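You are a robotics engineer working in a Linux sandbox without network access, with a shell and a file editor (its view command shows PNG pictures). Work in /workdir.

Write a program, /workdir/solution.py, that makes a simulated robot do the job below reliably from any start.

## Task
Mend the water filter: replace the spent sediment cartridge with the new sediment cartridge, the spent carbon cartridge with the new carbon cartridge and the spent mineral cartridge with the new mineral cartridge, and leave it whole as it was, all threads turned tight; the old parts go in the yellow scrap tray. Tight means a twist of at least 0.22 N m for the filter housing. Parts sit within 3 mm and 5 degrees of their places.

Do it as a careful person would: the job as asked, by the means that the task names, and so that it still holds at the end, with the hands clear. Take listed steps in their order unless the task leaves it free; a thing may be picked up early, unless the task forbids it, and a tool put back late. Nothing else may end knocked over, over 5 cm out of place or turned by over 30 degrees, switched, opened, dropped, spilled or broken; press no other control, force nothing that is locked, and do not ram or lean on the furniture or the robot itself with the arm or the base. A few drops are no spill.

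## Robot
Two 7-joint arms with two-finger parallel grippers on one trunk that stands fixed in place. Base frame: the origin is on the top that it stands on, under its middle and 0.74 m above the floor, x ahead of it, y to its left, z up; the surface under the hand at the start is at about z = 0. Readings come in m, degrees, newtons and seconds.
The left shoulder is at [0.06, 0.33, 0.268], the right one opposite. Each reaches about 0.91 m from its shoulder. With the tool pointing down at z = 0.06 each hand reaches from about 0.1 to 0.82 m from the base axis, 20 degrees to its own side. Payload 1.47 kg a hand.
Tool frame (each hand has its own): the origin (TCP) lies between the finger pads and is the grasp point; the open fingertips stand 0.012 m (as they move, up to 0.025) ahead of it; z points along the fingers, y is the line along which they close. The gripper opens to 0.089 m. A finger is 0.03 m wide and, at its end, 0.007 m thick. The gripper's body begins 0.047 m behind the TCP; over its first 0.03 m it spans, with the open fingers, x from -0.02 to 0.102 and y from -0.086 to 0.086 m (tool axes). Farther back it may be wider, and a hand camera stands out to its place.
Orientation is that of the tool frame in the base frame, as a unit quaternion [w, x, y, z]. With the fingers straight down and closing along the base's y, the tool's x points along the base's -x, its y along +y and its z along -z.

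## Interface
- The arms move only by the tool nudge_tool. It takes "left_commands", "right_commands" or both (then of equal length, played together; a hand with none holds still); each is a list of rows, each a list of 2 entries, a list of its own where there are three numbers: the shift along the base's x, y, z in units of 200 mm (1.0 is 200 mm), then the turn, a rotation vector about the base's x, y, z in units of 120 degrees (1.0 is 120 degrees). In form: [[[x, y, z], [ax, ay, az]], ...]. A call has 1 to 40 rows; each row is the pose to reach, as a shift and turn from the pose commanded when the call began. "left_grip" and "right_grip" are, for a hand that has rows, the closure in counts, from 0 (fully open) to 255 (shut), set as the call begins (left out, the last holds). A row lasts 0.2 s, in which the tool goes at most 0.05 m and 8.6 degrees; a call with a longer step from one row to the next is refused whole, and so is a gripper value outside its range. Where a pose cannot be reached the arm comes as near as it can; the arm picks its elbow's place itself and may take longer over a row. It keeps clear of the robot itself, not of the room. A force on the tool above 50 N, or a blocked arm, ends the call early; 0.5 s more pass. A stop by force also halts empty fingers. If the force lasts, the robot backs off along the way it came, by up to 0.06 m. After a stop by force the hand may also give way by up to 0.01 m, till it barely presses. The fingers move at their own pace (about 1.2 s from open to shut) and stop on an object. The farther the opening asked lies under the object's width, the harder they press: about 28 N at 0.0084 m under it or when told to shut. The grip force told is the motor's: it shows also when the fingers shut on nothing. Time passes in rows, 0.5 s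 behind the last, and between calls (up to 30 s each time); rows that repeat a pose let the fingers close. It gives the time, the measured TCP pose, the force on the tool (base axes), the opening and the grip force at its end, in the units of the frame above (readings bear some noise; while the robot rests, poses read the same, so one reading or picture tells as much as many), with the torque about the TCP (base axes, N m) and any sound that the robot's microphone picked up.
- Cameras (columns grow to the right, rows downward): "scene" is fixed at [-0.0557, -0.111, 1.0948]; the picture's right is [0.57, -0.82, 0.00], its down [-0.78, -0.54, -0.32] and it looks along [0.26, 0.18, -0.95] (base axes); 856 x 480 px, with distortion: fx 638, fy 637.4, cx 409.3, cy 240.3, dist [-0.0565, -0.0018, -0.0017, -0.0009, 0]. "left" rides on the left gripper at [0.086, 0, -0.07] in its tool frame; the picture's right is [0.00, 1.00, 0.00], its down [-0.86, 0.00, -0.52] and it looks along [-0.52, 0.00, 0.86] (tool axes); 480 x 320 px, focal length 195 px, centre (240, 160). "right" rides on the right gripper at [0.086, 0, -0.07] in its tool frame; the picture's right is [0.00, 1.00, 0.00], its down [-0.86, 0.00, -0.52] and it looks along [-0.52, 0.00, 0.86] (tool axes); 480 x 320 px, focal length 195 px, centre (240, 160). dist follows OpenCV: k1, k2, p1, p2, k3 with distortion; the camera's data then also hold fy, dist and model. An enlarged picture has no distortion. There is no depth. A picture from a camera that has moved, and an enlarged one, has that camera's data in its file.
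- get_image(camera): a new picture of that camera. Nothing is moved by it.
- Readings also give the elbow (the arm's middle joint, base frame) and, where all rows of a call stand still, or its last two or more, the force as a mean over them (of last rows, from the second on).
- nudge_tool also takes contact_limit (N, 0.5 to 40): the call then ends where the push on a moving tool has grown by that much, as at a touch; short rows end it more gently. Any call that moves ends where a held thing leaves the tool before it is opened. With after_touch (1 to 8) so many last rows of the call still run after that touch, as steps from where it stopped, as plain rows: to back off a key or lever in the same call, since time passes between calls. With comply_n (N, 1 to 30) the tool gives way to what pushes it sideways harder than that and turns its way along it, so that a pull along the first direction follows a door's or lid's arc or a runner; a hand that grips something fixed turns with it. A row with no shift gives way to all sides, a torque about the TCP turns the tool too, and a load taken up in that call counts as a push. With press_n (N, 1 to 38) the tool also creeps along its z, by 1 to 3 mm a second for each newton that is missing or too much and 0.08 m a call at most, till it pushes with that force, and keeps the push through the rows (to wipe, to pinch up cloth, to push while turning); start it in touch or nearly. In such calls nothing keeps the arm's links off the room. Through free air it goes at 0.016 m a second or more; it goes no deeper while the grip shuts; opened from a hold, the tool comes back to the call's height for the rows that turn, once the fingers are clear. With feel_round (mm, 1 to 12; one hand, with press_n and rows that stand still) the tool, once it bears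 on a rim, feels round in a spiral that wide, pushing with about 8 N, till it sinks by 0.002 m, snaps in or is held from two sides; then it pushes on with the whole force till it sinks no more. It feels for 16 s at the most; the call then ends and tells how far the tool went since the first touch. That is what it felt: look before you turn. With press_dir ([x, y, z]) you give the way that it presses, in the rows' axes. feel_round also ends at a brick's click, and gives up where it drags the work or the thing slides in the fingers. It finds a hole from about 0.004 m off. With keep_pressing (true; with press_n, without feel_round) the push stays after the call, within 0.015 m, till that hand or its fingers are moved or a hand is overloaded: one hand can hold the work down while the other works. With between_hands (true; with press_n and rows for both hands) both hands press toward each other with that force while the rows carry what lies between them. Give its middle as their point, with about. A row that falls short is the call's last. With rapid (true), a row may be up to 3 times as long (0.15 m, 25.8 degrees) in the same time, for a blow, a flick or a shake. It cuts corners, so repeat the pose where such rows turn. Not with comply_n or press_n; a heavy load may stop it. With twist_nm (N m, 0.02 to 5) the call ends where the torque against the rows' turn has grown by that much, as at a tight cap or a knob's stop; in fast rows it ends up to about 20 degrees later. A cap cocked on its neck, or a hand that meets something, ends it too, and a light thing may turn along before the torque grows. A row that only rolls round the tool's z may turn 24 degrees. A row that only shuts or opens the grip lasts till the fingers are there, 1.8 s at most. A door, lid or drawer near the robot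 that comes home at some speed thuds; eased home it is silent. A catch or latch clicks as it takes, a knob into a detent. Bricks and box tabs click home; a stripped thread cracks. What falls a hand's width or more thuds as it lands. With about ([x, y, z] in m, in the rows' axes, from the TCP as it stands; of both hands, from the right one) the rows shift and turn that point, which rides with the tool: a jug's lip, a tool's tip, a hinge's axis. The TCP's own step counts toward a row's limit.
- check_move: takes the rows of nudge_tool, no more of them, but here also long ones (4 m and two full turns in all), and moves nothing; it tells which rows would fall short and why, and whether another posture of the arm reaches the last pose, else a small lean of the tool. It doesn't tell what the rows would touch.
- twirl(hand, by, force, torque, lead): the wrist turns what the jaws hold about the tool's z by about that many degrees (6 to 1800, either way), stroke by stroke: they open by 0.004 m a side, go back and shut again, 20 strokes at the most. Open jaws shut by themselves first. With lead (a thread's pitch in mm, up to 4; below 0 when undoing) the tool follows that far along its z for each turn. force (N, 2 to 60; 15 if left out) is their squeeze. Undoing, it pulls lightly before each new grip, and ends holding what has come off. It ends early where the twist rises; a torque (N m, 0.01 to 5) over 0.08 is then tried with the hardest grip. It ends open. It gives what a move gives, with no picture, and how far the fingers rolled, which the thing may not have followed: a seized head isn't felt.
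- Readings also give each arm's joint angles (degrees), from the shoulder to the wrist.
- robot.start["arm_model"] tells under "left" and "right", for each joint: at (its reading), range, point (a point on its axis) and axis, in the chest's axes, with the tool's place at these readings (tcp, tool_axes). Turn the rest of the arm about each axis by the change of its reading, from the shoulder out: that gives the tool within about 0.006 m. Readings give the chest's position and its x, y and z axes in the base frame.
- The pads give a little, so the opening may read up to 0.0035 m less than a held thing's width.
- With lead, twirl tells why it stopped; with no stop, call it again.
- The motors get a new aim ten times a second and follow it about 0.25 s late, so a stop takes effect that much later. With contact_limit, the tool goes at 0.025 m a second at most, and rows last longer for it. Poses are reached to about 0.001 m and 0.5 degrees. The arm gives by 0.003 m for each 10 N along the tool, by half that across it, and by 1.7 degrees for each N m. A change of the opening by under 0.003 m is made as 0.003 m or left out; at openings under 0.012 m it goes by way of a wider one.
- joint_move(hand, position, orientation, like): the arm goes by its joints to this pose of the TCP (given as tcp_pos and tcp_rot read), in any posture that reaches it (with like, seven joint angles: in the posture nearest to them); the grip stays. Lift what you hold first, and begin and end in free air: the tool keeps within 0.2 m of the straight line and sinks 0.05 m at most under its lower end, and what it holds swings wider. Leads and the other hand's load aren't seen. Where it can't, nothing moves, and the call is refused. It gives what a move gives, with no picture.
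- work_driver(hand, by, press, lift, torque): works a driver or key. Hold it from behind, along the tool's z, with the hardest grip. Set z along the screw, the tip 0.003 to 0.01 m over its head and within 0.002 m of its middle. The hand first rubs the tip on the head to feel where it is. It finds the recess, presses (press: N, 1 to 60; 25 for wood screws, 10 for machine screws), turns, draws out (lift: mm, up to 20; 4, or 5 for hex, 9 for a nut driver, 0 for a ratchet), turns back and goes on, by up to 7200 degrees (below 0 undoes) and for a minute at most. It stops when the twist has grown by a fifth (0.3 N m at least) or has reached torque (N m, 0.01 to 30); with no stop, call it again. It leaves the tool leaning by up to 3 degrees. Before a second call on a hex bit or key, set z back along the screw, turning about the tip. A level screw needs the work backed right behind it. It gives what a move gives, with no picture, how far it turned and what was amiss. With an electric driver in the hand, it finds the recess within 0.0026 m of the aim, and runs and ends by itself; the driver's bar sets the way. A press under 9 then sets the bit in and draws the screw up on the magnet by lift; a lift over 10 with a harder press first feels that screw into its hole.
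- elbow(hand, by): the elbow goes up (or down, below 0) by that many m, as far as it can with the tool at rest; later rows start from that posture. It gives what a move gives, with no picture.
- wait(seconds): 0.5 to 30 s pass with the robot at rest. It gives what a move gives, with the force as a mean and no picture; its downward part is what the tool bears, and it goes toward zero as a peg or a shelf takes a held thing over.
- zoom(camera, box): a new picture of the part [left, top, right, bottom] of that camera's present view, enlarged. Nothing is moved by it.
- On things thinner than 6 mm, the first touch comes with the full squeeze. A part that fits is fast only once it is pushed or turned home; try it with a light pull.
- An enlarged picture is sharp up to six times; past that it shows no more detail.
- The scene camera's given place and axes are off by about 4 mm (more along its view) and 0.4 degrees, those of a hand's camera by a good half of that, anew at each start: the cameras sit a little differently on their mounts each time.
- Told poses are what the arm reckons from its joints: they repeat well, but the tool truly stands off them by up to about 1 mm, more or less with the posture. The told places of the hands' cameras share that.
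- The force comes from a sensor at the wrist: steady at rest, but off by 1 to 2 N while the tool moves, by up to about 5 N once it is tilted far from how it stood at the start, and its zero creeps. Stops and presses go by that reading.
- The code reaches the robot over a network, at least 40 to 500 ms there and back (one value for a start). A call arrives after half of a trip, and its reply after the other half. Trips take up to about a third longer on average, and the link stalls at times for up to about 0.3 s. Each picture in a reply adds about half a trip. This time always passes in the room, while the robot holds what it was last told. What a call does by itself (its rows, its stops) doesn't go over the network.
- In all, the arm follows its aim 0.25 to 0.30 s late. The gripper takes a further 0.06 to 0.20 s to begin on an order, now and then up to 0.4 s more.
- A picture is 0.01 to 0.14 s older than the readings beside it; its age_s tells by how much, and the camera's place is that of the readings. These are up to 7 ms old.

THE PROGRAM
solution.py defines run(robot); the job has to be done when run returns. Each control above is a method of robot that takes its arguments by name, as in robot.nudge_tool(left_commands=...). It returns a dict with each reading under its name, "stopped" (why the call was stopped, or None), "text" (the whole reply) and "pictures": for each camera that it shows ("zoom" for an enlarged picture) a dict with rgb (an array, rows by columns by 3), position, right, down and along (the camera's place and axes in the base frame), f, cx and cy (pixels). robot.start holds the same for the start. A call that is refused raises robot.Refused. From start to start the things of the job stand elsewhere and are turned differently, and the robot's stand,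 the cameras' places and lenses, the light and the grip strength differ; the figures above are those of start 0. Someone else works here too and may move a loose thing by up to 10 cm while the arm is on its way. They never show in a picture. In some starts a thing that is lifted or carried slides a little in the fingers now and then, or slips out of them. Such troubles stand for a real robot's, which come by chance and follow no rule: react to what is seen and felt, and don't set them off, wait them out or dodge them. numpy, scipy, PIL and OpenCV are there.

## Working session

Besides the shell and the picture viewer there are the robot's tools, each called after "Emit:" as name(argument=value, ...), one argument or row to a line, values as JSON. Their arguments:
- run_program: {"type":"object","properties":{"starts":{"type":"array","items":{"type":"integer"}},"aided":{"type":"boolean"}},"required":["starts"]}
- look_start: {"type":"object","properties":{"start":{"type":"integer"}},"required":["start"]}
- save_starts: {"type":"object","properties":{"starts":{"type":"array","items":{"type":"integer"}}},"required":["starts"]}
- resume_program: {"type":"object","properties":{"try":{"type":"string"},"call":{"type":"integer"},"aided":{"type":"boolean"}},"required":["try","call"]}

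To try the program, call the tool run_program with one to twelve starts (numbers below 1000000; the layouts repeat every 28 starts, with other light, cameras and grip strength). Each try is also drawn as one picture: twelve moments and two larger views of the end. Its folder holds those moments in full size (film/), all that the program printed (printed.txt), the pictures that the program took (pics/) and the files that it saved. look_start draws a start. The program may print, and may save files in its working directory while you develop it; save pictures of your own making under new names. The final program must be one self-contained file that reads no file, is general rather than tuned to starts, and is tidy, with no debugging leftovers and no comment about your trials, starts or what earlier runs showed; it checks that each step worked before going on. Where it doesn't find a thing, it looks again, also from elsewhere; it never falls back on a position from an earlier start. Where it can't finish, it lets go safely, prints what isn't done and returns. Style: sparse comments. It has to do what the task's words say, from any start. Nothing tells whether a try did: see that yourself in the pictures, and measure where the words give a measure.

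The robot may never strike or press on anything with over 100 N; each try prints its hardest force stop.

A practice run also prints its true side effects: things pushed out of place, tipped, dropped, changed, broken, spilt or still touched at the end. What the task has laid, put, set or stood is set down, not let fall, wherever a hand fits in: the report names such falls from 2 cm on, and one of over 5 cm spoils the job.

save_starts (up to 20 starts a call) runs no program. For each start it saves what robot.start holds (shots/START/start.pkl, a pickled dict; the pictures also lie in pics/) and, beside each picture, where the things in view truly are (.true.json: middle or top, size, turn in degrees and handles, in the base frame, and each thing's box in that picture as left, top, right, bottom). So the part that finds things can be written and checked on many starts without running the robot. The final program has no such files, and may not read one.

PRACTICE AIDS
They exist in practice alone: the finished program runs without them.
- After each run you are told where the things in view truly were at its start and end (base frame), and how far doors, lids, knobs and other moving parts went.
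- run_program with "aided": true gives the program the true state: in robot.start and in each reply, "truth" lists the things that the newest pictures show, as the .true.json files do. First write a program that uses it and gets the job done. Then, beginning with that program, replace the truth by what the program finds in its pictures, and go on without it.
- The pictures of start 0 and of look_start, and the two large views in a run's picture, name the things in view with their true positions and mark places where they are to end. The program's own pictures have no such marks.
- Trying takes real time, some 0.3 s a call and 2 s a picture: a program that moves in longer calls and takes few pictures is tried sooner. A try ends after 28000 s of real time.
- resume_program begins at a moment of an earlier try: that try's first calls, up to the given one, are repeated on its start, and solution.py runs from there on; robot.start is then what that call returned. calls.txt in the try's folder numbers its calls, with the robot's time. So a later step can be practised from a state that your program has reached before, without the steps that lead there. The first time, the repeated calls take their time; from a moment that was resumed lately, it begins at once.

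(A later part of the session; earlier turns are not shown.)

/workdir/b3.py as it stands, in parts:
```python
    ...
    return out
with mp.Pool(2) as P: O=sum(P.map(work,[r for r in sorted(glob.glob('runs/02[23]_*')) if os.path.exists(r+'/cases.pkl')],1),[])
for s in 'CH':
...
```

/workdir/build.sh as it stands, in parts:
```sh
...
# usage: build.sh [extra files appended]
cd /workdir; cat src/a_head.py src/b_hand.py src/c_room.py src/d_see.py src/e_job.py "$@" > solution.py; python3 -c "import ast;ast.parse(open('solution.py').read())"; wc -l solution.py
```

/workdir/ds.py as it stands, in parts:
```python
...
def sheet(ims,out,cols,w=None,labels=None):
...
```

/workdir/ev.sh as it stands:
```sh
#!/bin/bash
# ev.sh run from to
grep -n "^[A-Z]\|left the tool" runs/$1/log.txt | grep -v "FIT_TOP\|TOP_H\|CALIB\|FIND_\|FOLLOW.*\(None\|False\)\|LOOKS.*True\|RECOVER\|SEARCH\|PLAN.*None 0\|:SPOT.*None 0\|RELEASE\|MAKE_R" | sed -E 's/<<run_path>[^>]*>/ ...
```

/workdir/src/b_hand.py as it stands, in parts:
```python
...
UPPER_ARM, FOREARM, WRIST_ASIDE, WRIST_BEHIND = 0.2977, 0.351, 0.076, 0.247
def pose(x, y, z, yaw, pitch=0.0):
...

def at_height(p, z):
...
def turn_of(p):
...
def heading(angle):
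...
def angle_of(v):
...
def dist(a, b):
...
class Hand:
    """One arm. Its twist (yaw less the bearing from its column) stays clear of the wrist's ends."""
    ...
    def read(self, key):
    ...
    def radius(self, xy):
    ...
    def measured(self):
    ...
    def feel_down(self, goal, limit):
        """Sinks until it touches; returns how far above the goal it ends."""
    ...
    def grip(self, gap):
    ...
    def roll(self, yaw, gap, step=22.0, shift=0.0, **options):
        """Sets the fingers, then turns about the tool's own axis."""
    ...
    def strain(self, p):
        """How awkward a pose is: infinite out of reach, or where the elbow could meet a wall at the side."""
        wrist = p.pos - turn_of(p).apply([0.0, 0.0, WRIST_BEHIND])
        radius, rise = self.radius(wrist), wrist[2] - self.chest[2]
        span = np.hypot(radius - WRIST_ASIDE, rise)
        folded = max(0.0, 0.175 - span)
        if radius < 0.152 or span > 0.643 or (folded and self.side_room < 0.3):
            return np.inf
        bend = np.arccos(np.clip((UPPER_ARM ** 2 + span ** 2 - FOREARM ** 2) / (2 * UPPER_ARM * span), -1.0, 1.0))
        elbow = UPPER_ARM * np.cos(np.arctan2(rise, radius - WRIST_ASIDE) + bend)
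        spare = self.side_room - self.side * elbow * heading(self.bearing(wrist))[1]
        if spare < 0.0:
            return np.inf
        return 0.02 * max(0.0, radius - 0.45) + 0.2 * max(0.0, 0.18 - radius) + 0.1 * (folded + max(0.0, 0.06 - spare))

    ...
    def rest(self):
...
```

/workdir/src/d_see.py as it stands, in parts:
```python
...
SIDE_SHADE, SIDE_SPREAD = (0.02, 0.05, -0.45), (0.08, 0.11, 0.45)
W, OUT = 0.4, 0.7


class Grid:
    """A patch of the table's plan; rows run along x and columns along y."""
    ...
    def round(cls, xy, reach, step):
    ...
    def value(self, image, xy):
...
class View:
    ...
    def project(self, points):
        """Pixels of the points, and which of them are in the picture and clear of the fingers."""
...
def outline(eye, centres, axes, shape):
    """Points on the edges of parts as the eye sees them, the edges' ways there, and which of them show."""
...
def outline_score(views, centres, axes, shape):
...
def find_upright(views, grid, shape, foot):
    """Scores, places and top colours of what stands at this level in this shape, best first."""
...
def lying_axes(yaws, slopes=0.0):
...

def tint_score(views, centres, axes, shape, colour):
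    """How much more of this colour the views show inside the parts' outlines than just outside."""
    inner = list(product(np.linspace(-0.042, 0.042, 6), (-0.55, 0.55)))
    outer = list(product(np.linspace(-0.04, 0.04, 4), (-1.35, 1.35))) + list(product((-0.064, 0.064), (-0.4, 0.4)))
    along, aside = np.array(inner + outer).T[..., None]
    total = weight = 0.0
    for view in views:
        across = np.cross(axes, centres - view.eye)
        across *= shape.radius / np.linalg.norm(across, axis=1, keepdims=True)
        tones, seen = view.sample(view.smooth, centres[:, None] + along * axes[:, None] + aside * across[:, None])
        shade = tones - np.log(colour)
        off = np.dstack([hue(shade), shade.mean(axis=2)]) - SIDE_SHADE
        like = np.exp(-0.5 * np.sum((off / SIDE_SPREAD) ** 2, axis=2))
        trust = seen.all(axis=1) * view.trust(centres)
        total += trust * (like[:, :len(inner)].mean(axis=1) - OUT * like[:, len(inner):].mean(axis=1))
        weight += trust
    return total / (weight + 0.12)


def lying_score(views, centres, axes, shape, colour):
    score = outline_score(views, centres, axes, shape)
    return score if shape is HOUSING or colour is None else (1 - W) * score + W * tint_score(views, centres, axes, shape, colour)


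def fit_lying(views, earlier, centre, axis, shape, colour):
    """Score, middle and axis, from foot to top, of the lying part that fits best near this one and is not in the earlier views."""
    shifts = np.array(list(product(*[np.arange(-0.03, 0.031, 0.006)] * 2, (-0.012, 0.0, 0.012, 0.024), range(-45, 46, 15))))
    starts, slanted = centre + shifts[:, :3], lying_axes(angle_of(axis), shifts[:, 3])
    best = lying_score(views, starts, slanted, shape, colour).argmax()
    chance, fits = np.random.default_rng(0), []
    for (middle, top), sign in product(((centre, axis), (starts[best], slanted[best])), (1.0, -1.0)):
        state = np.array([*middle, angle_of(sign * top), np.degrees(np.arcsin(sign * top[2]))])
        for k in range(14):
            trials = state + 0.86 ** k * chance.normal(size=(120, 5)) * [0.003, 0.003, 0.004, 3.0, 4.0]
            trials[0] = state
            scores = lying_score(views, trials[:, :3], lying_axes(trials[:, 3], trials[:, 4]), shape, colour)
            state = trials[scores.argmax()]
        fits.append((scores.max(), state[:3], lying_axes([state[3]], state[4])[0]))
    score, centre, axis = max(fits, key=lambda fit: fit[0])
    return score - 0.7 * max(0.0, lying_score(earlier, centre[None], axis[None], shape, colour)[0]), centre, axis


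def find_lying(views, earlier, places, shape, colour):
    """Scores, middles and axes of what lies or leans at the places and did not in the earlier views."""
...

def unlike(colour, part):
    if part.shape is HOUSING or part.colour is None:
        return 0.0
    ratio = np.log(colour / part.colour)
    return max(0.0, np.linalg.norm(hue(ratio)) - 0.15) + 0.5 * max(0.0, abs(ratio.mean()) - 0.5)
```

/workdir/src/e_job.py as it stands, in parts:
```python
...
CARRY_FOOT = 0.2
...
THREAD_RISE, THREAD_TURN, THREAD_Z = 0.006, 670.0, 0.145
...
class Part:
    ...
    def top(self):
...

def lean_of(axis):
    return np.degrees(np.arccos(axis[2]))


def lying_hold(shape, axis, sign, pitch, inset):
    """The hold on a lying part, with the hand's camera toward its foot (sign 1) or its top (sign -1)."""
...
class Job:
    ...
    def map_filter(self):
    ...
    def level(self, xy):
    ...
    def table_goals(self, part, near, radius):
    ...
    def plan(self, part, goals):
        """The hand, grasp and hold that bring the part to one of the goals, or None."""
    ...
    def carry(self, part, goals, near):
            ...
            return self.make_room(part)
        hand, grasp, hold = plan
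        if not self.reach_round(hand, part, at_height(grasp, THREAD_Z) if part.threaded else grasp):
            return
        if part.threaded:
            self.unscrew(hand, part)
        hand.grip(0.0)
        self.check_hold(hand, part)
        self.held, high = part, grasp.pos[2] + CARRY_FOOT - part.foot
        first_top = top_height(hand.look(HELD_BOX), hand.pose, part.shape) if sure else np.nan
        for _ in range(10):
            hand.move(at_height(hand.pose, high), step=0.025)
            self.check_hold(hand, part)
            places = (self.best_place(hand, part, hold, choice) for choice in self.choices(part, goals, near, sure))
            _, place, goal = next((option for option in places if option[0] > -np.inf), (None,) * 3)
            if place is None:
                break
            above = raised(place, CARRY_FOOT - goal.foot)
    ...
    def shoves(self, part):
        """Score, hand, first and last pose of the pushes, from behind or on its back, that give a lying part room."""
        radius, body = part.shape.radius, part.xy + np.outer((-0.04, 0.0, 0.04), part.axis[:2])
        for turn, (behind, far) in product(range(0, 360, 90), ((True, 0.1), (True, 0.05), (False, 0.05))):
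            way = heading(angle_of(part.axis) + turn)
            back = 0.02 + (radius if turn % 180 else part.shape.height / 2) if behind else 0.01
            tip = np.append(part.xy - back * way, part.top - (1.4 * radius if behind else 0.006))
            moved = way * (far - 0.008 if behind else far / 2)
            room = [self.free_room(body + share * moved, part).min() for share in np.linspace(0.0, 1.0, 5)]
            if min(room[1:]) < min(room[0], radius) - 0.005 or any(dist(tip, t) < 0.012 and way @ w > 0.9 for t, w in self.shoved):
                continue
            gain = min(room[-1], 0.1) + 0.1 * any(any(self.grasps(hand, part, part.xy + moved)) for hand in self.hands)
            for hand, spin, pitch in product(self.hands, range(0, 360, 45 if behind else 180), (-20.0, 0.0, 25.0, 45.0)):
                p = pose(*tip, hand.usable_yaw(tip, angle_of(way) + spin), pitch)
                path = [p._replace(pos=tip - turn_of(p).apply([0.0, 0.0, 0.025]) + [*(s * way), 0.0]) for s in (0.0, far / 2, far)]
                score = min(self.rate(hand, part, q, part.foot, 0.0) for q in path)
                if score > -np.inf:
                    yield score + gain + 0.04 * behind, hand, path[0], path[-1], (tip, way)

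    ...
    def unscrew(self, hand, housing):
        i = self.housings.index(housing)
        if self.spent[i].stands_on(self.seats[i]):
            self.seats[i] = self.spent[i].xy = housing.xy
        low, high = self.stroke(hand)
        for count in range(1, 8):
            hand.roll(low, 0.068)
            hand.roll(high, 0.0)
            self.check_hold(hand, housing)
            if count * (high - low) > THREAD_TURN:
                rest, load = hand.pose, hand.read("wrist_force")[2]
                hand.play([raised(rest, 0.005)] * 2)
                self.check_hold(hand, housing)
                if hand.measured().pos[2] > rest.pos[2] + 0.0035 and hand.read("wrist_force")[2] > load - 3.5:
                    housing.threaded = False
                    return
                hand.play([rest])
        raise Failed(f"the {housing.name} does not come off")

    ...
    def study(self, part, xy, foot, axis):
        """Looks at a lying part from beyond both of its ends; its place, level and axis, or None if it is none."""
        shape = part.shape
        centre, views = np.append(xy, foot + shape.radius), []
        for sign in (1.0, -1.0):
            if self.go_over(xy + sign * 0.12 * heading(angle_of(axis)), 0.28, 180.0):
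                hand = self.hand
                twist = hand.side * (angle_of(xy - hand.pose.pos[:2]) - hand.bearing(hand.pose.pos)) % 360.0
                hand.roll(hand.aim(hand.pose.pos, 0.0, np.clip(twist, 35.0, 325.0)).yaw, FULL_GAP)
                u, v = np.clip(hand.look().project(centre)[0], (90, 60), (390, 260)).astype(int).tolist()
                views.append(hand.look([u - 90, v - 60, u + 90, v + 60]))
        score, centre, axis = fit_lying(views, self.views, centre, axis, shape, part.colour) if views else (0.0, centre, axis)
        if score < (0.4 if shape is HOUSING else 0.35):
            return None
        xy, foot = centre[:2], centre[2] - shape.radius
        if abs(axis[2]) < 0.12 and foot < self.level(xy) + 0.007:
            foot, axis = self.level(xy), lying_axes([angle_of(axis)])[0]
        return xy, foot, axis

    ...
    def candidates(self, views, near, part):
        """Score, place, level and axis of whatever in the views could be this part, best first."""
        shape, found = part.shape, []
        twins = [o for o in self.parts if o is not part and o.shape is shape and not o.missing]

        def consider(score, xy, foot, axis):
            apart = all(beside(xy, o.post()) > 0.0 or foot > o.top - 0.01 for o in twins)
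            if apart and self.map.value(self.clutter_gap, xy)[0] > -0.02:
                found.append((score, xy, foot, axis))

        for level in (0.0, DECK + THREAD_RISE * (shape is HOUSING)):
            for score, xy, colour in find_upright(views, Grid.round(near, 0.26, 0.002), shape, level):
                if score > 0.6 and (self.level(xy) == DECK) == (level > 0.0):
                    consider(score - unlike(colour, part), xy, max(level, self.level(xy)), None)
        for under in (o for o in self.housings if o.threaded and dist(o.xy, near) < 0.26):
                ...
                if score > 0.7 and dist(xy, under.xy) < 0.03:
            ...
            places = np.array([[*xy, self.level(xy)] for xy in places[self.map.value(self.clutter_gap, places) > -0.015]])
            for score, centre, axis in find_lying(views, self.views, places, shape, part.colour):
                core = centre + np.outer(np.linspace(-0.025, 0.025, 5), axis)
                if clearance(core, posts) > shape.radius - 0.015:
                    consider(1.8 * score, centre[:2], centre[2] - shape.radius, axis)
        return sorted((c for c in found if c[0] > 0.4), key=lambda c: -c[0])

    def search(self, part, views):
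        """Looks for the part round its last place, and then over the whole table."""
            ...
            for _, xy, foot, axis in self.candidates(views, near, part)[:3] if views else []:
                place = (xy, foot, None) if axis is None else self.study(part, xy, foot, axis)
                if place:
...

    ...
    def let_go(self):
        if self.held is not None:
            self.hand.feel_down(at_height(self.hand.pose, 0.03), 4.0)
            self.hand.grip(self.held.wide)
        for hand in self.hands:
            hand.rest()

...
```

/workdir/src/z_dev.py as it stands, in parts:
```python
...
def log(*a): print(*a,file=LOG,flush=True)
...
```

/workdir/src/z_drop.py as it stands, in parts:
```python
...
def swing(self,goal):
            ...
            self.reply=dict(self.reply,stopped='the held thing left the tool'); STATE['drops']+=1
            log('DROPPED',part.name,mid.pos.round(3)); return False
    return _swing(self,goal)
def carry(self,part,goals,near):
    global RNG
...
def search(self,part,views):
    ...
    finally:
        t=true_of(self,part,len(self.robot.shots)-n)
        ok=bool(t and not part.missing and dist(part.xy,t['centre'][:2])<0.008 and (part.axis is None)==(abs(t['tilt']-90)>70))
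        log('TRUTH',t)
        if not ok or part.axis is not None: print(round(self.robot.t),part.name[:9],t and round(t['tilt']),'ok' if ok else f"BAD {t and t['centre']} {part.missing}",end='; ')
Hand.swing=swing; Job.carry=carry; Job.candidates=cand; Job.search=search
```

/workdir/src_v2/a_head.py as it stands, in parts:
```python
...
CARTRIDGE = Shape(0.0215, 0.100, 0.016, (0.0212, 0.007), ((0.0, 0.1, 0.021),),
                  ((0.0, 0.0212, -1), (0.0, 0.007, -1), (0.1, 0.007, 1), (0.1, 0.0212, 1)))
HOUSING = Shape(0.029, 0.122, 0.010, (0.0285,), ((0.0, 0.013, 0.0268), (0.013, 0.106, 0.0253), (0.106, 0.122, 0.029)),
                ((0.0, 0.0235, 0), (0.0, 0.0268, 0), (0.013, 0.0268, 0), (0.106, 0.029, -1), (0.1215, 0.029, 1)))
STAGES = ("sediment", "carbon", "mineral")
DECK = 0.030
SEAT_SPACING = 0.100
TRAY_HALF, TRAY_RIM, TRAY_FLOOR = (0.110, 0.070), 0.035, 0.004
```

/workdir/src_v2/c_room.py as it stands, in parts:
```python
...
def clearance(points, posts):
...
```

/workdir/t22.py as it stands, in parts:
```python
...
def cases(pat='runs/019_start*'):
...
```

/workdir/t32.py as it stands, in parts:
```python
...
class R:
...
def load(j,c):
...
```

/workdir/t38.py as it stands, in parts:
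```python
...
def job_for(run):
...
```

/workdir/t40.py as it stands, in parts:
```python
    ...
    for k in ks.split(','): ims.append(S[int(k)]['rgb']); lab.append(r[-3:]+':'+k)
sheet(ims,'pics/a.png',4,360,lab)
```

```bash
cd /workdir && python3 - <<'E'
def sub(f,a,b):
    s=open(f).read(); assert s.count(a)==1,(f,a,s.count(a)); open(f,'w').write(s.replace(a,b))
D='src/d_see.py'; J='src/e_job.py'
sub(D,'''    starts, slanted = centre + shifts[:, :3], lying_axes(angle_of(axis), shifts[:, 3])
''','''    starts, slanted = centre + shifts[:, :3], lying_axes(angle_of(axis), 90.0 - lean_of(axis) + shifts[:, 3])
''')
sub(D,"np.degrees(np.arcsin(sign * top[2]))]","90.0 - lean_of(sign * top)]")
sub(J,'''def lean_of(axis):
    return np.degrees(np.arccos(axis[2]))


''','')
sub(D,'''def tint_score(''','''def lean_of(axis):
    return np.degrees(np.arccos(axis[2]))


def tint_score(''')
sub(D,'''def unlike(''','''def find_hanging(views, earlier, seat):
    """Score, middle and axis of a housing that hangs askew on the cartridge on this seat."""
    yaws, slopes = np.array(list(product(range(0, 360, 10), (50, 60, 70)))).T
    axes = lying_axes(yaws, slopes)
    centres = np.append(seat, DECK + CARTRIDGE.height) + 0.053 * lying_axes(yaws, slopes - 19.0)
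    best = outline_score(views, centres, axes, HOUSING).argmax()
    return fit_lying(views, earlier, centres[best], axes[best], HOUSING, None)


def unlike(''')
sub(D,"W, OUT = 0.4, 0.7\n","")
sub(D,"- OUT * like","- 0.7 * like")
sub(D,"else (1 - W) * score + W * tint_score","else 0.6 * score + 0.4 * tint_score")
s=open(J).read(); i=s.index("        for level in (0.0, DECK + THREAD_RISE"); j=s.index("        return sorted((c for c in found")
s=s[:i]+'''        for level in (0.0, DECK + THREAD_RISE * (shape is HOUSING), DECK + COLLAR):
            for score, xy, colour in find_upright(views, Grid.round(near, 0.26, 0.002), shape, level):
                if score > 0.6 and (self.level(xy) == DECK) == (level > 0.0):
                    consider(score - unlike(colour, part), xy, max(level, self.level(xy)), None)
        for under in (o for o in self.housings if o.threaded and dist(o.xy, near) < 0.26):
            for score, xy, colour in find_upright(views, Grid.round(under.xy, 0.07, 0.002), shape, under.top):
                if score > 0.7 and dist(xy, under.xy) < 0.03:
                    consider(score - unlike(colour, part), xy, under.top, None)
        if all(score < 0.95 for score, *_ in found):
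            places, posts = Grid.round(near, 0.26, 0.004).xy.reshape(-1, 2), self.posts(part)
            places = np.array([[*xy, self.level(xy)] for xy in places[self.map.value(self.clutter_gap, places) > -0.015]])
            fits = find_lying(views, self.views, places, shape, part.colour)
            if shape is HOUSING:
                fits.append(find_hanging(views, self.views, self.seats[self.housings.index(part)]))
            for score, centre, axis in fits:
                core = centre + np.outer(np.linspace(-0.025, 0.025, 5), axis)
                if clearance(core, posts) > shape.radius - 0.015:
                    consider(1.8 * score, centre[:2], centre[2] - shape.radius, axis)
'''+s[j:]
open(J,'w').write(s)
sub('src/a_head.py',"DECK = 0.030\n","DECK, COLLAR = 0.030, 0.011\n")
sub(J,"heading(angle_of(axis)), 0.28, 180.0):","heading(angle_of(axis)), 0.28 + 0.5 * foot, 180.0):")
sub(J,"grasp.pos[2] + CARRY_FOOT - part.foot\n","grasp.pos[2] + CARRY_FOOT - min(part.foot, 0.09)\n")
sub(J,"range(0, 360, 45 if behind else 180), (-20.0, 0.0, 25.0, 45.0)):","range(0, 360, 15 if behind else 180), (-25.0, 0.0, 20.0, 40.0, 55.0)):")
sub(J,'''            hand.roll(low, 0.068)
            hand.roll(high, 0.0)
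''','''            hand.roll(low, 0.068)
            unloaded = hand.read("wrist_force")[2]
            hand.roll(high, 0.0)
''')
sub(J,'''                rest, load = hand.pose, hand.read("wrist_force")[2]
''','''                rest = hand.pose
''')
sub(J,'''if hand.measured().pos[2] > rest.pos[2] + 0.0035 and hand.read("wrist_force")[2] > load - 3.5:''','''if hand.measured().pos[2] > rest.pos[2] + 0.003 and hand.read("wrist_force")[2] > unloaded - 3.5:''')
sub(J,'''            self.hand.feel_down(at_height(self.hand.pose, 0.03), 4.0)
            self.hand.grip(self.held.wide)
        for hand in self.hands:
''','''            self.hand.feel_down(at_height(self.hand.pose, 0.03), 4.0)
        for hand in self.hands:
            hand.grip(hand.gap + 0.02)
''')
E
cat > t41.py <<'E'
from t38 import *
for spec in sys.argv[1:]:
    r,kk=spec.split(':')
    for run,k,c,S in cases('runs/'+r):
        if str(k) not in kk.split(','): continue
        j=job_for(run); part=load(j,c); j.map_filter(); t=c['truth']; V=[mk2(S[i]) for i in c['shots']]
        F=j.candidates(V,(c['low']+c['high'])/2,part)
        print(r,k,t and (t['centre'],t['tilt']))
        for f in F[:3]: print('   ',round(f[0],2),f[1].round(3),round(f[2],3),f[3] if f[3] is None else f[3].round(2))
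        if F:
            _,part.xy,part.foot,part.axis=F[0]; part.missing=False
            pl=j.plan(part,j.table_goals(part,part.xy,part.shape.radius)); print('    plan',pl and (pl[0].name,pl[1],np.round(pl[2],3)))
E
grep -n "CANDID\|TRUTH" runs/023_start100/log.txt | cut -c1-100 | head -12; python3 - <<'E'
import pickle
for r in ('023_start100','022_start124','023_start134','022_start129'):
    print(r,[(k,c['truth'] and c['truth']['tilt']) for k,c in enumerate(pickle.load(open(f'/workdir/runs/{r}/cases.pkl','rb')))][:14])
E
```

```text
89:CANDIDATES ((View,View,View,View),[0.129  0.1441],<sediment housing [0.129  0.1441] 0.030 None>) 
100:TRUTH {'name': 'filter housing', 'centre': [0.262, 0.1, 0.029], 'size': [0.058, 0.058, 0.122], '
142:CANDIDATES ((View,View,View,View),[0.44 0.14],<sediment housing [0.44 0.14] 0.000 None>) -> ((1.
144:TRUTH {'name': 'filter housing', 'centre': [0.44, 0.14, 0.061], 'size': [0.058, 0.058, 0.122], '
206:CANDIDATES ((View,View,View,View),[0.316 0.166],<new sediment cartridge [0.316 0.166] 0.000 None
208:TRUTH {'name': 'new sediment cartridge', 'centre': [0.371, 0.199, 0.05], 'size': [0.043, 0.041, 
238:CANDIDATES ((View,View,View,View),[0.4589 0.168 ],<new sediment cartridge [0.4589 0.168 ] 0.000 
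240:TRUTH {'name': 'new sediment cartridge', 'centre': [0.371, 0.199, 0.05], 'size': [0.043, 0.041, 
299:CANDIDATES ((View,View,View,View),[0.3897 0.1371],<sediment housing [0.3897 0.1371] 0.000 None>)
301:TRUTH {'name': 'filter housing', 'centre': [0.44, 0.14, 0.061], 'size': [0.058, 0.058, 0.122], '
404:CANDIDATES ((View,View,View,View),[ 0.3289 -0.0954],<carbon housing [ 0.3289 -0.0954] 0.030 None
423:CANDIDATES ((View,View,View),[ 0.42 -0.09],<carbon housing [ 0.3289 -0.0954] 0.030 None>) -> () 
023_start100 [(0, 90), (1, 0), (2, 0), (3, 0), (4, 0), (5, 30), (6, 30), (7, 30), (8, 30), (9, 30), (10, 30), (11, 30), (12, 30), (13, 30)]
022_start124 [(0, 35), (1, 35), (2, 35), (3, 35), (4, 35), (5, 35), (6, 35), (7, 35), (8, 35), (9, 35), (10, 35)]
023_start134 [(0, 89), (1, 89), (2, 0), (3, 0), (4, 0), (5, 69), (6, 90), (7, 4), (8, 4), (9, 4), (10, 4), (11, 4), (12, 4), (13, 4)]
022_start129 [(0, 90), (1, 0), (2, 0), (3, 0), (4, 0), (5, 0), (6, 0), (7, 0), (8, 0), (9, 0), (10, 90), (11, 90), (12, 180), (13, 90)]
```

```bash
cd /workdir && python3 t41.py 023_start100:5 022_start124:0 023_start134:7 022_start129:1,12 2>&1 | cut -c1-200
```

```text
023_start100 5 ([0.332, -0.083, 0.162], 30)
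022_start124 0 ([0.289, 0.047, 0.165], 35)
    0.61 [0.298 0.055] 0.139 [-0.23 -0.26  0.94]
    plan ('left', Pose(pos=array([0.28786278, 0.04316357, 0.20575513]), yaw=np.float64(48.963621895436404), pitch=np.float64(-18.893701776999286)), array([ 1.553e+00,  1.020e-01, -1.000e-03]))
023_start134 7 ([0.283, -0.016, 0.089], 4)
    0.84 [ 0.283 -0.015] 0.041 None
    plan ('left', Pose(pos=array([ 0.28307313, -0.01512902,  0.125     ]), yaw=182.8764875448757, pitch=0.0), array([0.   , 0.084, 0.   ]))
022_start129 1 ([0.325, -0.035, 0.202], 0)
    1.31 [ 0.322 -0.036] 0.152 None
    plan ('left', Pose(pos=array([ 0.322, -0.036,  0.236]), yaw=125.5968676257874, pitch=0.0), array([0.   , 0.084, 0.   ]))
022_start129 12 ([0.4, 0.219, 0.05], 180)
    1.56 [0.398 0.218] 0.0 None
    plan ('left', Pose(pos=array([0.398, 0.218, 0.084]), yaw=146.6668197725655, pitch=0.0), array([0.   , 0.084, 0.   ]))
```

```bash
cd /workdir && cat > t42.py <<'E'
from t38 import *
ims=[];lab=[]
for r,kk in (('023_start100',5),('022_start124',0)):
    for run,k,c,S in cases('runs/'+r):
        if k!=kk: continue
        j=job_for(run); part=load(j,c); t=c['truth']; V=[mk2(S[i]) for i in c['shots']]; seat=j.seats[j.housings.index(part)]
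        cen=np.array(t['centre']); ax=lying_axes([angle_of(cen[:2]-seat)],90-t['tilt'])[0]
        print(outline_score(V,cen[None],ax[None],HOUSING),[outline_score([v],cen[None],ax[None],HOUSING).round(2) for v in V],fit_lying(V,j.views,cen,ax,HOUSING,None),find_hanging(V,j.views,seat),outline_score(j.views,cen[None],ax[None],HOUSING))
        for v in V[:4]:
            im=v.rgb.copy(); u,w=v.project(cen)[0].astype(int); P,_,sh=outline(v.eye,cen[None],ax[None],HOUSING)
            im=cv2.resize(im,None,fx=3,fy=3,interpolation=cv2.INTER_CUBIC)
            for p in v.project(P)[0][0][sh[0]]: cv2.circle(im,tuple((3*p+1).astype(int)),1,(255,0,0),-1)
            u,w=np.clip(u,70,410),np.clip(w,70,250); ims.append(im[3*w-210:3*w+210,3*u-210:3*u+210]); lab.append(r)
sheet(ims,'pics/a.png',4,350,lab)
E
python3 t42.py
```

```text
[0.4078278] [array([0.39]), array([0.36]), array([0.36]), array([0.4]), array([0.24]), array([0.43])] (np.float64(0.44277283533025247), array([ 0.33086302, -0.0849328 ,  0.16410355]), array([0.139262  , 0.47420998, 0.8693279 ])) (np.float64(0.441339342110476), array([ 0.33053902, -0.08481797,  0.16424418]), array([0.14068498, 0.47110986, 0.87078312])) [0.1049937]
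[0.403952] [array([0.35]), array([0.45]), array([0.29])] (np.float64(0.3996846762467433), array([0.28880081, 0.0467682 , 0.16661915]), array([-0.38170828, -0.40521594,  0.83072187])) (np.float64(0.3391700405912103), array([0.29818905, 0.05502736, 0.16786228]), array([-0.22935393, -0.26350343,  0.93699665])) [0.04687484]
```

View /workdir/pics/a.png

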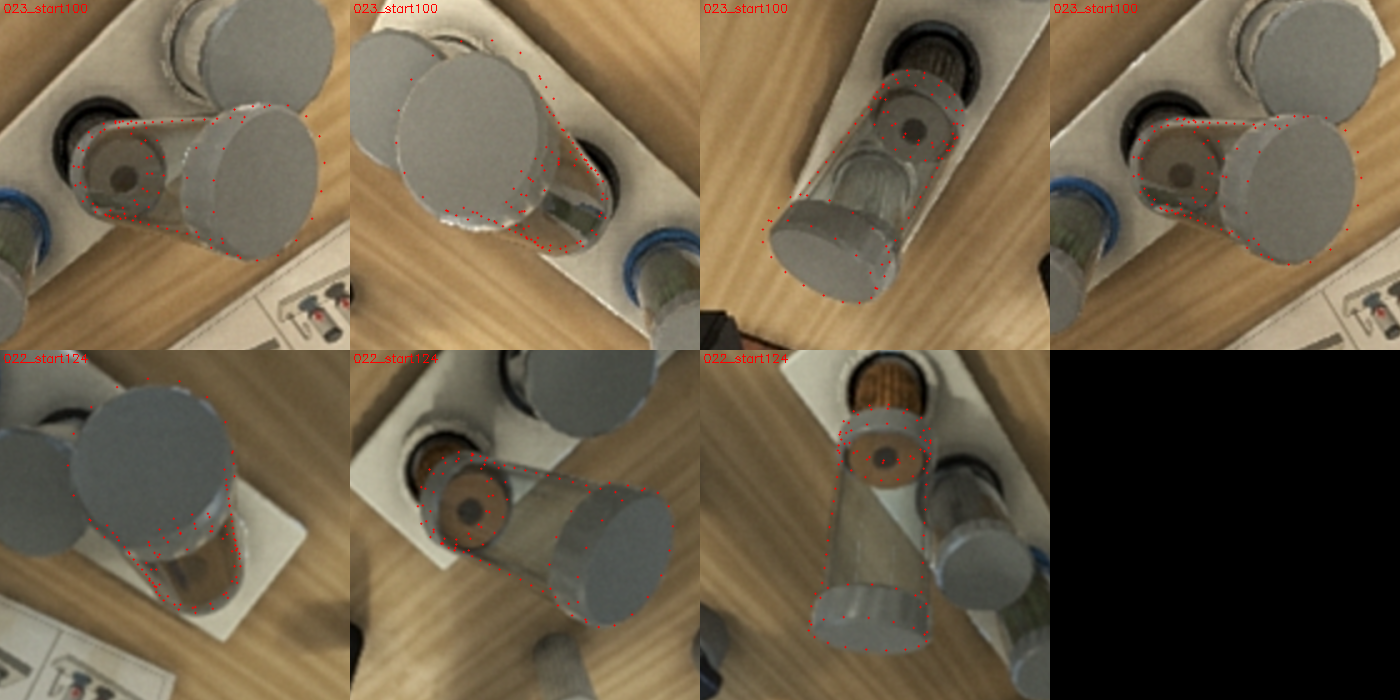

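```bash
cd /workdir && python3 - <<'E'
def sub(f,a,b):
    s=open(f).read(); assert s.count(a)==1,(f,a,s.count(a)); open(f,'w').write(s.replace(a,b))
D='src/d_see.py'; J='src/e_job.py'
sub(D,'''    yaws, slopes = np.array(list(product(range(0, 360, 10), (50, 60, 70)))).T
    axes = lying_axes(yaws, slopes)
    centres = np.append(seat, DECK + CARTRIDGE.height) + 0.053 * lying_axes(yaws, slopes - 19.0)
''','''    yaws, slopes, sags, spans = np.array(list(product(range(0, 360, 6), range(45, 80, 4), (12, 16, 20), (0.05, 0.056)))).T
    axes = lying_axes(yaws, slopes)
    centres = np.append(seat, DECK + CARTRIDGE.height) + spans[:, None] * lying_axes(yaws, slopes - sags)
''')
sub(J,'''            fits = find_lying(views, self.views, places, shape, part.colour)
            if shape is HOUSING:
                fits.append(find_hanging(views, self.views, self.seats[self.housings.index(part)]))
            for score, centre, axis in fits:
''','''            for score, centre, axis in find_lying(views, self.views, places, shape, part.colour):
''')
sub(J,'''        return sorted((c for c in found''','''            if shape is HOUSING:
                score, centre, axis = find_hanging(views, self.views, self.seats[self.housings.index(part)])
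                if score > 0.33:
                    consider(1.8 * score, centre[:2], centre[2] - shape.radius, axis)
        return sorted((c for c in found''')
sub(J,"place = (xy, foot, None) if axis is None else self.study(part, xy, foot, axis)","place = (xy, foot, axis) if axis is None or foot > 0.1 else self.study(part, xy, foot, axis)")
sub(J,"0.28 + 0.5 * foot, 180.0):","0.28, 180.0):")
E
cat > t43.py <<'E'
from t38 import *
for run,k,c,S in cases('runs/02[23]_*'):
    if not c['parts'][c['part']]['shape'] or k>7 or (run,) in globals().get('done',[])and 0: continue
    if globals().get('last')!=run: j=job_for(run); last=run
    part=load(j,c); t=c['truth']; V=[mk2(S[i]) for i in c['shots']]
    sc,cen,ax=find_hanging(V,j.views,j.seats[j.housings.index(part)])
    print(f"{run[-3:]}:{t and t['tilt']}:{sc:.2f}"+(f"/{1000*dist(cen,t['centre']):.0f}mm" if t and 20<t['tilt']<50 else ''),end=' ')
E
python3 t43.py
```

```text
122:90:0.32 122:0:0.25 122:0:0.18 122:90:0.21 122:0:0.24 123:90:0.30 124:35:0.40/2mm 124:35:0.42/2mm 124:35:0.38/2mm 124:35:0.42/3mm 124:35:0.29/2mm 124:35:0.43/6mm 124:35:0.28/5mm 124:35:0.00/79mm 125:90:0.35 126:0:0.24 127:90:0.31 129:90:0.35 130:90:0.23 130:0:0.37 130:90:0.17 131:90:0.39 100:90:0.26 100:0:0.29 100:0:0.21 100:30:0.44/3mm 100:30:0.41/5mm 100:30:0.44/4mm 121:90:0.20 121:0:0.23 121:0:0.20 128:90:0.22 128:89:0.27 128:0:0.30 132:90:0.25 132:0:0.30 132:90:0.24 132:0:0.23 132:0:0.25 134:89:0.23 134:89:0.33 134:0:0.29 134:0:0.29 135:73:0.26 135:89:0.26 135:89:0.24 135:89:0.27 135:89:0.26 135:0:0.26 137:90:0.23 137:0:0.24 138:90:0.28 138:90:0.26 138:90:0.29 138:90:0.28 138:90:0.26 138:90:0.28 138:90:0.28 138:0:0.29 139:89:0.25 139:89:0.24 139:89:0.33 139:89:0.28 139:0:0.32 
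```

```bash
cd /workdir && cat > t43.py <<'E'
from t38 import *
for run,k,c,S in cases('runs/02[23]_*'):
    if not c['parts'][c['part']]['shape'] or k>7: continue
    if globals().get('last')!=run: j=job_for(run); last=run
    part=load(j,c); t=c['truth']; V=[mk2(S[i]) for i in c['shots']]; seat=j.seats[j.housings.index(part)]
    sc,cen,ax=find_hanging(V,j.views,seat)
    if sc>0.29: print(f"{run[-3:]}:{t and t['tilt']}:{sc:.2f} lean {lean_of(ax):.0f} mouth {1000*dist(cen-0.05*ax,[*seat,0.13]):.0f} z {cen[2]:.3f}",end=' | ')
E
python3 t43.py
```

```text
122:90:0.32 lean 13 mouth 7 z 0.173 | 123:90:0.30 lean 29 mouth 43 z 0.153 | 124:35:0.40 lean 34 mouth 17 z 0.167 | 124:35:0.42 lean 34 mouth 18 z 0.166 | 124:35:0.38 lean 36 mouth 16 z 0.165 | 124:35:0.42 lean 33 mouth 17 z 0.168 | 124:35:0.43 lean 35 mouth 17 z 0.169 | 125:90:0.35 lean 16 mouth 9 z 0.174 | 127:90:0.31 lean 179 mouth 114 z 0.178 | 129:90:0.35 lean 24 mouth 46 z 0.138 | 130:0:0.37 lean 23 mouth 50 z 0.132 | 131:90:0.39 lean 169 mouth 138 z 0.206 | 100:30:0.44 lean 29 mouth 17 z 0.164 | 100:30:0.41 lean 152 mouth 104 z 0.167 | 100:30:0.44 lean 29 mouth 17 z 0.164 | 128:0:0.30 lean 18 mouth 9 z 0.170 | 132:0:0.30 lean 36 mouth 9 z 0.172 | 134:89:0.33 lean 16 mouth 11 z 0.169 | 134:0:0.29 lean 37 mouth 14 z 0.174 | 138:0:0.29 lean 44 mouth 12 z 0.155 | 139:89:0.33 lean 17 mouth 14 z 0.165 | 139:0:0.32 lean 0 mouth 11 z 0.171 | 
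```

```bash
cd /workdir && python3 - <<'E'
def sub(f,a,b):
    s=open(f).read(); assert s.count(a)==1,(f,a,s.count(a)); open(f,'w').write(s.replace(a,b))
D='src/d_see.py'; J='src/e_job.py'
sub(D,'''    axes = lying_axes(yaws, slopes)
    centres = np.append(seat, DECK + CARTRIDGE.height) + spans[:, None] * lying_axes(yaws, slopes - sags)
''','''    top, axes = np.append(seat, DECK + CARTRIDGE.height), lying_axes(yaws, slopes)
    centres = top + spans[:, None] * lying_axes(yaws, slopes - sags)
''')
sub(D,'''    return fit_lying(views, earlier, centres[best], axes[best], HOUSING, None)
''','''    score, centre, axis = fit_lying(views, earlier, centres[best], axes[best], HOUSING, None)
    axis = axis * np.sign(axis[2])
    return score if dist(centre - 0.05 * axis, top) < 0.025 else 0.0, centre, axis
''')
sub(J,"                if score > 0.33:\n","                if score > 0.36:\n")
E
./ev.sh 023_start138 60 480 170 | grep -v "CANDID\|TRUTH\|FIT_HOLD"; grep -n -B2 -A2 "blocked" runs/023_start138/log.txt | cut -c1-250
```

```text
67:DROPPED sediment housing [0.184 0.061 0.312]
96:STUDY ([0.169 0.151],0,[ 0.173 0.983 -0.050]) -> ([0.169 0.152],0,[0.191 0.981 0. ])
103:PLAN (<new carbon [0.13 0.166] 0.000 None>) -> (left,([0.13 0.166 0.084],113.114,0),(0,0.084,0))
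105:PLAN (<new carbon [0.13 0.166] 0.000 None>) -> (left,([0.13 0.166 0.084],113.114,0),(0,0.084,0))
113:FEEL_DOWN (([0.121 0.167 0.084 ],113.114,0),5) -> 0.000
125:FEEL_DOWN (([0.48 0.34 0.066],181.363,0),4) -> 0.017
126:SET_DOWN (left,<new carbon [0.121 0.167] 0.000 None>,([0.48 0.34 0.084],181.363,0),(table,[0.48 0.34],0,0.019)) -> True
137:PLAN (<sediment housing [0.169 0.152] 0.000 [0.19 0.98 0. ]>) -> (left,([0.163 0.119 0.030],258.954,-25),(65,0.027,0.001))
142:FEEL_DOWN (([0.163 0.119 0.030],258.954,-25),5) -> 0.074
171:STUDY ([0.169 0.151],-0,[ 0.181 0.982 -0.042]) -> ([0.171 0.152],0,[0.178 0.983 0. ])
178:PLAN (<sediment housing [0.171 0.152] 0.000 [0.18 0.98 0. ]>) -> (left,([0.165 0.118 0.030],79.699,0),(-90,0.027,-0.001))
182:FEEL_DOWN (([0.165 0.118 0.030],79.699,0),5) -> 0.000
191:FEEL_DOWN (([0.169 0.083 0.012],150,0),4) -> 0.015
192:SET_DOWN (left,<sediment housing [0.171 0.152] 0.000 [0.18 0.98 0. ]>,([0.169 0.083 0.030],150,0),(table,[0.14 0.1 ],0,0.028)) -> True
224:STUDY ([0.141 0.100],-0.001,[-0.861 0.507 -0.025]) -> ([0.142 0.101],0,[-0.860 0.509 0. ])
229:PLAN (<sediment housing [0.142 0.101] 0.000 [-0.86 0.51 0. ]>) -> (left,([0.102 0.124 0.030],149.348,58),(-32,0.107,-0.001))
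234:FEEL_DOWN (([0.102 0.124 0.030],149.348,58),5) -> 0.090
263:STUDY ([0.141 0.100],-0.001,[-0.855 0.517 -0.033 ]) -> ([0.142 0.100],0,[-0.857 0.514 0. ])
268:PLAN (<sediment housing [0.142 0.100] 0.000 [-0.86 0.51 0. ]>) -> (left,([0.102 0.124 0.030],149.013,45),(-45,0.107,-0.001))
273:FEEL_DOWN (([0.102 0.124 0.030],149.013,45),5) -> 0.103
302:STUDY ([0.141 0.100],-0.001,[-0.86 0.509 -0.029]) -> ([0.142 0.100],0,[-0.859 0.511 0. ])
307:PLAN (<sediment housing [0.142 0.100] 0.000 [-0.86 0.51 0. ]>) -> (left,([0.136 0.103 0.030],-30.773,-25),(65,0.067,0.001))
312:FEEL_DOWN (([0.136 0.103 0.030],-30.773,-25),5) -> 0.047
341:STUDY ([0.140 0.100],-0.001,[-0.857 0.513 -0.037]) -> ([0.142 0.101],0,[-0.856 0.516 0. ])
346:PLAN (<sediment housing [0.142 0.101] 0.000 [-0.86 0.52 0. ]>) -> (left,([0.107 0.122 0.030],-31.085,-25),(65,0.102,0.001))
351:FEEL_DOWN (([0.107 0.122 0.030],-31.085,-25),5) -> 0.071
380:STUDY ([0.141 0.101],-0.001,[-0.859 0.510 -0.018 ]) -> ([0.142 0.101],0,[-0.859 0.511 0. ])
386:PLAN (<sediment housing [0.142 0.101] 0.000 [-0.86 0.51 0. ]>) -> (right,([0.136 0.104 0.030],-30.771,-25),(65,0.067,0.001))
390:FEEL_DOWN (([0.136 0.104 0.030],-30.771,-25),5) -> 0.000
393:REFUSED joint_move right [ 0.159 -0.019 0.267] [ 98. 10. 0. 112. -34. 114. 149.] it found no way there; nothing moved
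394:REFUSED joint_move right [ 0.159 -0.019 0.267] [ 87. 10. 12. 112. -35. 115. 150.] it found no way there; nothing moved
395:REFUSED joint_move right [ 0.159 -0.019 0.267] [ 76. 11. 24. 112. -36. 117. 152.] it found no way there; nothing moved
396:REFUSED joint_move right [ 0.159 -0.019 0.267] [ 61. 13. 40. 111. -37. 119. 154.] it found no way there; nothing moved
398:REFUSED joint_move right [ 0.159 -0.019 0.267] [ 98. 10. 0. 112. -34. 114. 149.] it found no way there; nothing moved
399:REFUSED joint_move right [ 0.159 -0.019 0.267] [ 87. 10. 12. 112. -35. 115. 150.] it found no way there; nothing moved
400:REFUSED joint_move right [ 0.159 -0.019 0.267] [ 76. 11. 24. 112. -36. 117. 152.] it found no way there; nothing moved
401:REFUSED joint_move right [ 0.159 -0.019 0.267] [ 61. 13. 40. 111. -37. 119. 154.] it found no way there; nothing moved
409:FEEL_DOWN (([ 0.459 -0.001 0.049 ],-95.477,65),4) -> 0.015
410:SET_DOWN (right,<sediment housing [0.142 0.101] 0.000 [-0.86 0.51 0. ]>,([ 0.459 -0.001 0.067 ],-95.477,65),(table,[0.46 0. ],0,0.019)) -> True
438:PLAN (<spent sediment [0.319 0.180] 0.030 None>) -> (left,([0.319 0.180 0.114 ],135.028,0),(0,0.084,0))
446:FEEL_DOWN (([0.320 0.179 0.114 ],135.028,0),5) -> 0.000
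454:DROPPED spent sediment [ 0.319 -0.178 0.284]
347-  606.8 l n=0 p=[0.1071, 0.1221, 0.2299] F=[0.8, -0.4, -0.1] Tz=-0.01 g=0.0889 el=0.588 q=[ 102  -73    0  169  -24   77 -104]   
348-  608.5 l n=3 p=[0.1072, 0.122, 0.2299] F=[0.5, -0.3, -0.1] Tz=-0.01 g=0.0802 el=0.588 q=[ 102  -73    0  169  -24   77 -104] {'left_grip': 26}  
349:  614.5 l n=8 p=[0.1107, 0.1207, 0.1046] F=[0.5, -1.0, 0.0] Tz=0.03 g=0.0802 el=0.4129 q=[ 154 -109  -61  181  -85  121  -66] {'contact_limit': 5.0} stopped in row 6 (left hand): the arm was blocked; the commanded pose is now the measured one the
350-  615.4 l n=5 p=[0.1104, 0.1197, 0.1022] F=[1.0, -0.5, -0.1] Tz=-0.01 g=0.0802 el=0.3889 q=[ 158 -116  -64  181  -89  128  -66] {'contact_limit': 5.0}  stops so far: 1
351-FEEL_DOWN (([0.107  0.1223 0.0305],-31.0850,-25.0000),5.0000) -> 0.0717 0.0s
```

```bash
cd /workdir && for n in 142 234 273 312; do sed -n "$((n-3)),$((n-1))p" runs/023_start138/log.txt | cut -c1-330; echo; done; grep -h "^FEEL_DOWN" runs/02[23]_*/log.txt | grep ",5.0000) ->" | awk '{v=$(NF-1); if (v>0.005) b++; else g++} END {print g,b}'
```

```text
  213.1 l n=3 p=[0.1631, 0.1197, 0.2296] F=[0.3, -0.2, 0.2] Tz=-0.01 g=0.079 el=0.506 q=[ 43 -72   2 170  24  69 116] {'left_grip': 26}  
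  219.5 l n=8 p=[0.1638, 0.1194, 0.1068] F=[0.5, -0.1, 0.4] Tz=-0.02 g=0.079 el=0.5969 q=[  89 -116  -86  181  -80   91  170] {'contact_limit': 5.0}  
  220.6 l n=5 p=[0.1636, 0.1194, 0.1046] F=[0.1, 0.0, 0.3] Tz=0.0 g=0.079 el=0.5979 q=[  88 -115  -87  181  -81   90  169] {'contact_limit': 5.0}  

  390.0 l n=3 p=[0.1035, 0.1246, 0.2294] F=[0.6, -0.2, -0.1] Tz=-0.03 g=0.0802 el=0.485 q=[142 -67   5 176 -48  97 118] {'left_grip': 26}  
  394.9 l n=8 p=[0.1017, 0.1247, 0.1266] F=[0.4, -0.4, -0.2] Tz=0.0 g=0.0802 el=0.3131 q=[175 -53 -40 181 -70 104 152] {'contact_limit': 5.0}  
  395.9 l n=5 p=[0.1014, 0.1247, 0.1205] F=[0.6, -0.3, -0.2] Tz=-0.01 g=0.0802 el=0.311 q=[176 -51 -41 181 -70 102 154] {'contact_limit': 5.0}  

  461.6 l n=3 p=[0.1026, 0.1249, 0.2302] F=[0.3, -0.6, -0.2] Tz=0.02 g=0.0802 el=0.526 q=[133 -74   1 174 -43  92 105] {'left_grip': 26}  
  466.0 l n=8 p=[0.1016, 0.1245, 0.1362] F=[0.3, -0.4, 0.0] Tz=0.01 g=0.0802 el=0.3162 q=[175 -87 -46 181 -74 122 138] {'contact_limit': 5.0}  
  466.9 l n=6 p=[0.1008, 0.1245, 0.1335] F=[0.3, -0.7, -0.1] Tz=0.03 g=0.0802 el=0.3152 q=[176 -86 -47 181 -75 122 138] {'contact_limit': 5.0}  

  534.7 l n=3 p=[0.1366, 0.1037, 0.2297] F=[0.4, -0.4, -0.1] Tz=0.0 g=0.0802 el=0.5811 q=[  90  -68    0  168  -23   68 -114] {'left_grip': 26}  
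  542.5 l n=8 p=[0.1363, 0.1043, 0.0782] F=[0.5, -0.6, 0.1] Tz=0.01 g=0.0802 el=0.507 q=[132 -78 -64 181 -89  84 -74] {'contact_limit': 5.0}  
  543.4 l n=4 p=[0.1364, 0.1042, 0.0783] F=[0.6, -0.6, -0.1] Tz=0.01 g=0.0802 el=0.507 q=[132 -78 -64 181 -89  84 -74] {'contact_limit': 5.0}  

289 9
```

```bash
cd /workdir && cat > t44.py <<'E'
from t38 import *
import re
H={n:Hand(R(),n) for n in('left','right')}; O=[]
for r in sorted(glob.glob('runs/02[0-3]_*')):
    L=open(r+'/log.txt').read().split('\n')
    for i,l in enumerate(L):
        m=re.match(r'FEEL_DOWN \(\(\[(.*?)\],(\S+?),(\S+?)\),5.0000\) -> (\S+)',l)
        if m:
            h=H['left' if L[i-1].split()[1]=='l' else 'right']; p=pose(*map(float,m[1].split()),float(m[2]),float(m[3]))
            w=p.pos-turn_of(p).apply([0,0,WRIST_BEHIND]); rad,rise=h.radius(w),w[2]-h.chest[2]
            q=[int(x) for x in re.search(r'q=\[(.*?)\]',L[i-1])[1].split()]
            O.append((round(np.hypot(rad,rise),3),round(rad,3),round(rise,3),p.pitch,q[3],q[2],float(m[4])))
O=sorted(O); print('\n'.join(str(tuple(map(float,o))) for o in O[:32:1] if o[0]<0.2)); print([tuple(map(float,o)) for o in O if o[0]>=0.2 and o[-1]>0.005])
E
python3 t44.py | uniq
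```

```text
(0.159, 0.159, 0.01, 0.0, 181.0, -80.0, 0.0322)
(0.16, 0.16, -0.014, -25.0, 181.0, -64.0, 0.0717)
(0.164, 0.164, -0.014, -25.0, 181.0, -87.0, 0.0741)
(0.169, 0.157, -0.063, 45.0, 181.0, -47.0, 0.103)
(0.174, 0.173, -0.014, -25.0, 181.0, -64.0, 0.0478)
(0.178, 0.166, 0.063, 0.0, 181.0, -58.0, 0.0)
(0.181, 0.169, 0.063, 0.0, 181.0, -55.0, 0.0)
(0.181, 0.17, 0.063, 0.0, 181.0, -55.0, 0.0)
(0.181, 0.172, 0.058, -12.0, 181.0, -45.0, 0.0)
(0.181, 0.18, -0.014, -25.0, 181.0, -54.0, 0.0865)
(0.185, 0.174, 0.063, 0.0, 181.0, -50.0, 0.0)
(0.188, 0.177, 0.063, 0.0, 181.0, -46.0, 0.0)
(0.189, 0.18, 0.058, -12.0, 181.0, -28.0, 0.0)
(0.19, 0.179, 0.063, 0.0, 181.0, -44.0, 0.0)
(0.191, 0.181, 0.063, 0.0, 178.0, -61.0, 0.0)
(0.191, 0.183, 0.058, -12.0, 181.0, 23.0, 0.0)
(0.192, 0.181, 0.063, 0.0, 181.0, -40.0, 0.0)
(0.192, 0.183, 0.058, -12.0, 181.0, -22.0, 0.0)
(0.193, 0.183, 0.063, 0.0, 181.0, -38.0, 0.0)
(0.193, 0.184, 0.058, -12.0, 181.0, 15.0, 0.0)
(0.194, 0.185, 0.058, -12.0, 181.0, 10.0, 0.0)
(0.199, 0.189, 0.063, 0.0, 181.0, 24.0, 0.0)
[(0.2, 0.169, -0.107, 58.0, 181.0, -41.0, 0.09), (0.28, 0.275, -0.052, 45.0, 163.0, 2.0, 0.0238), (0.313, 0.307, -0.062, 45.0, 155.0, 0.0, 0.0145)]
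```

```bash
cd /workdir && sed -i 's/if radius < 0.152 or span > 0.643/if radius < (0.152 if rise > 0.04 else 0.2) or span > 0.643/' src/b_hand.py && python3 - <<'E'
s=open('/workdir/src/z_drop.py').read()
s=s.replace("            log('DROPPED',part.name,mid.pos.round(3)); return False\n","            log('DROPPED',part.name,mid.pos.round(3)); return False\n        elif self.slipped: return False\n")
s=s.replace("        if not ok or part.axis is not None: print(round(self.robot.t),part.name[:9],t and round(t['tilt']),'ok' if ok else f\"BAD {t and t['centre']} {part.missing}\",end='; ')","        if not ok: print(round(self.robot.t),part.name[:9],t and round(t['tilt']),f\"BAD {t and t['centre']}\",end='; ')\n        elif part.axis is not None: print('L',end='')")
s=s.replace("(part.axis is None)==(abs(t['tilt']-90)>70))","(part.axis is None)==(abs(t['tilt']-90)>72))")
open('/workdir/src/z_drop.py','w').write(s)
E
./build.sh src/z_dev.py src/z_drop.py
```

```text
1477 solution.py
```

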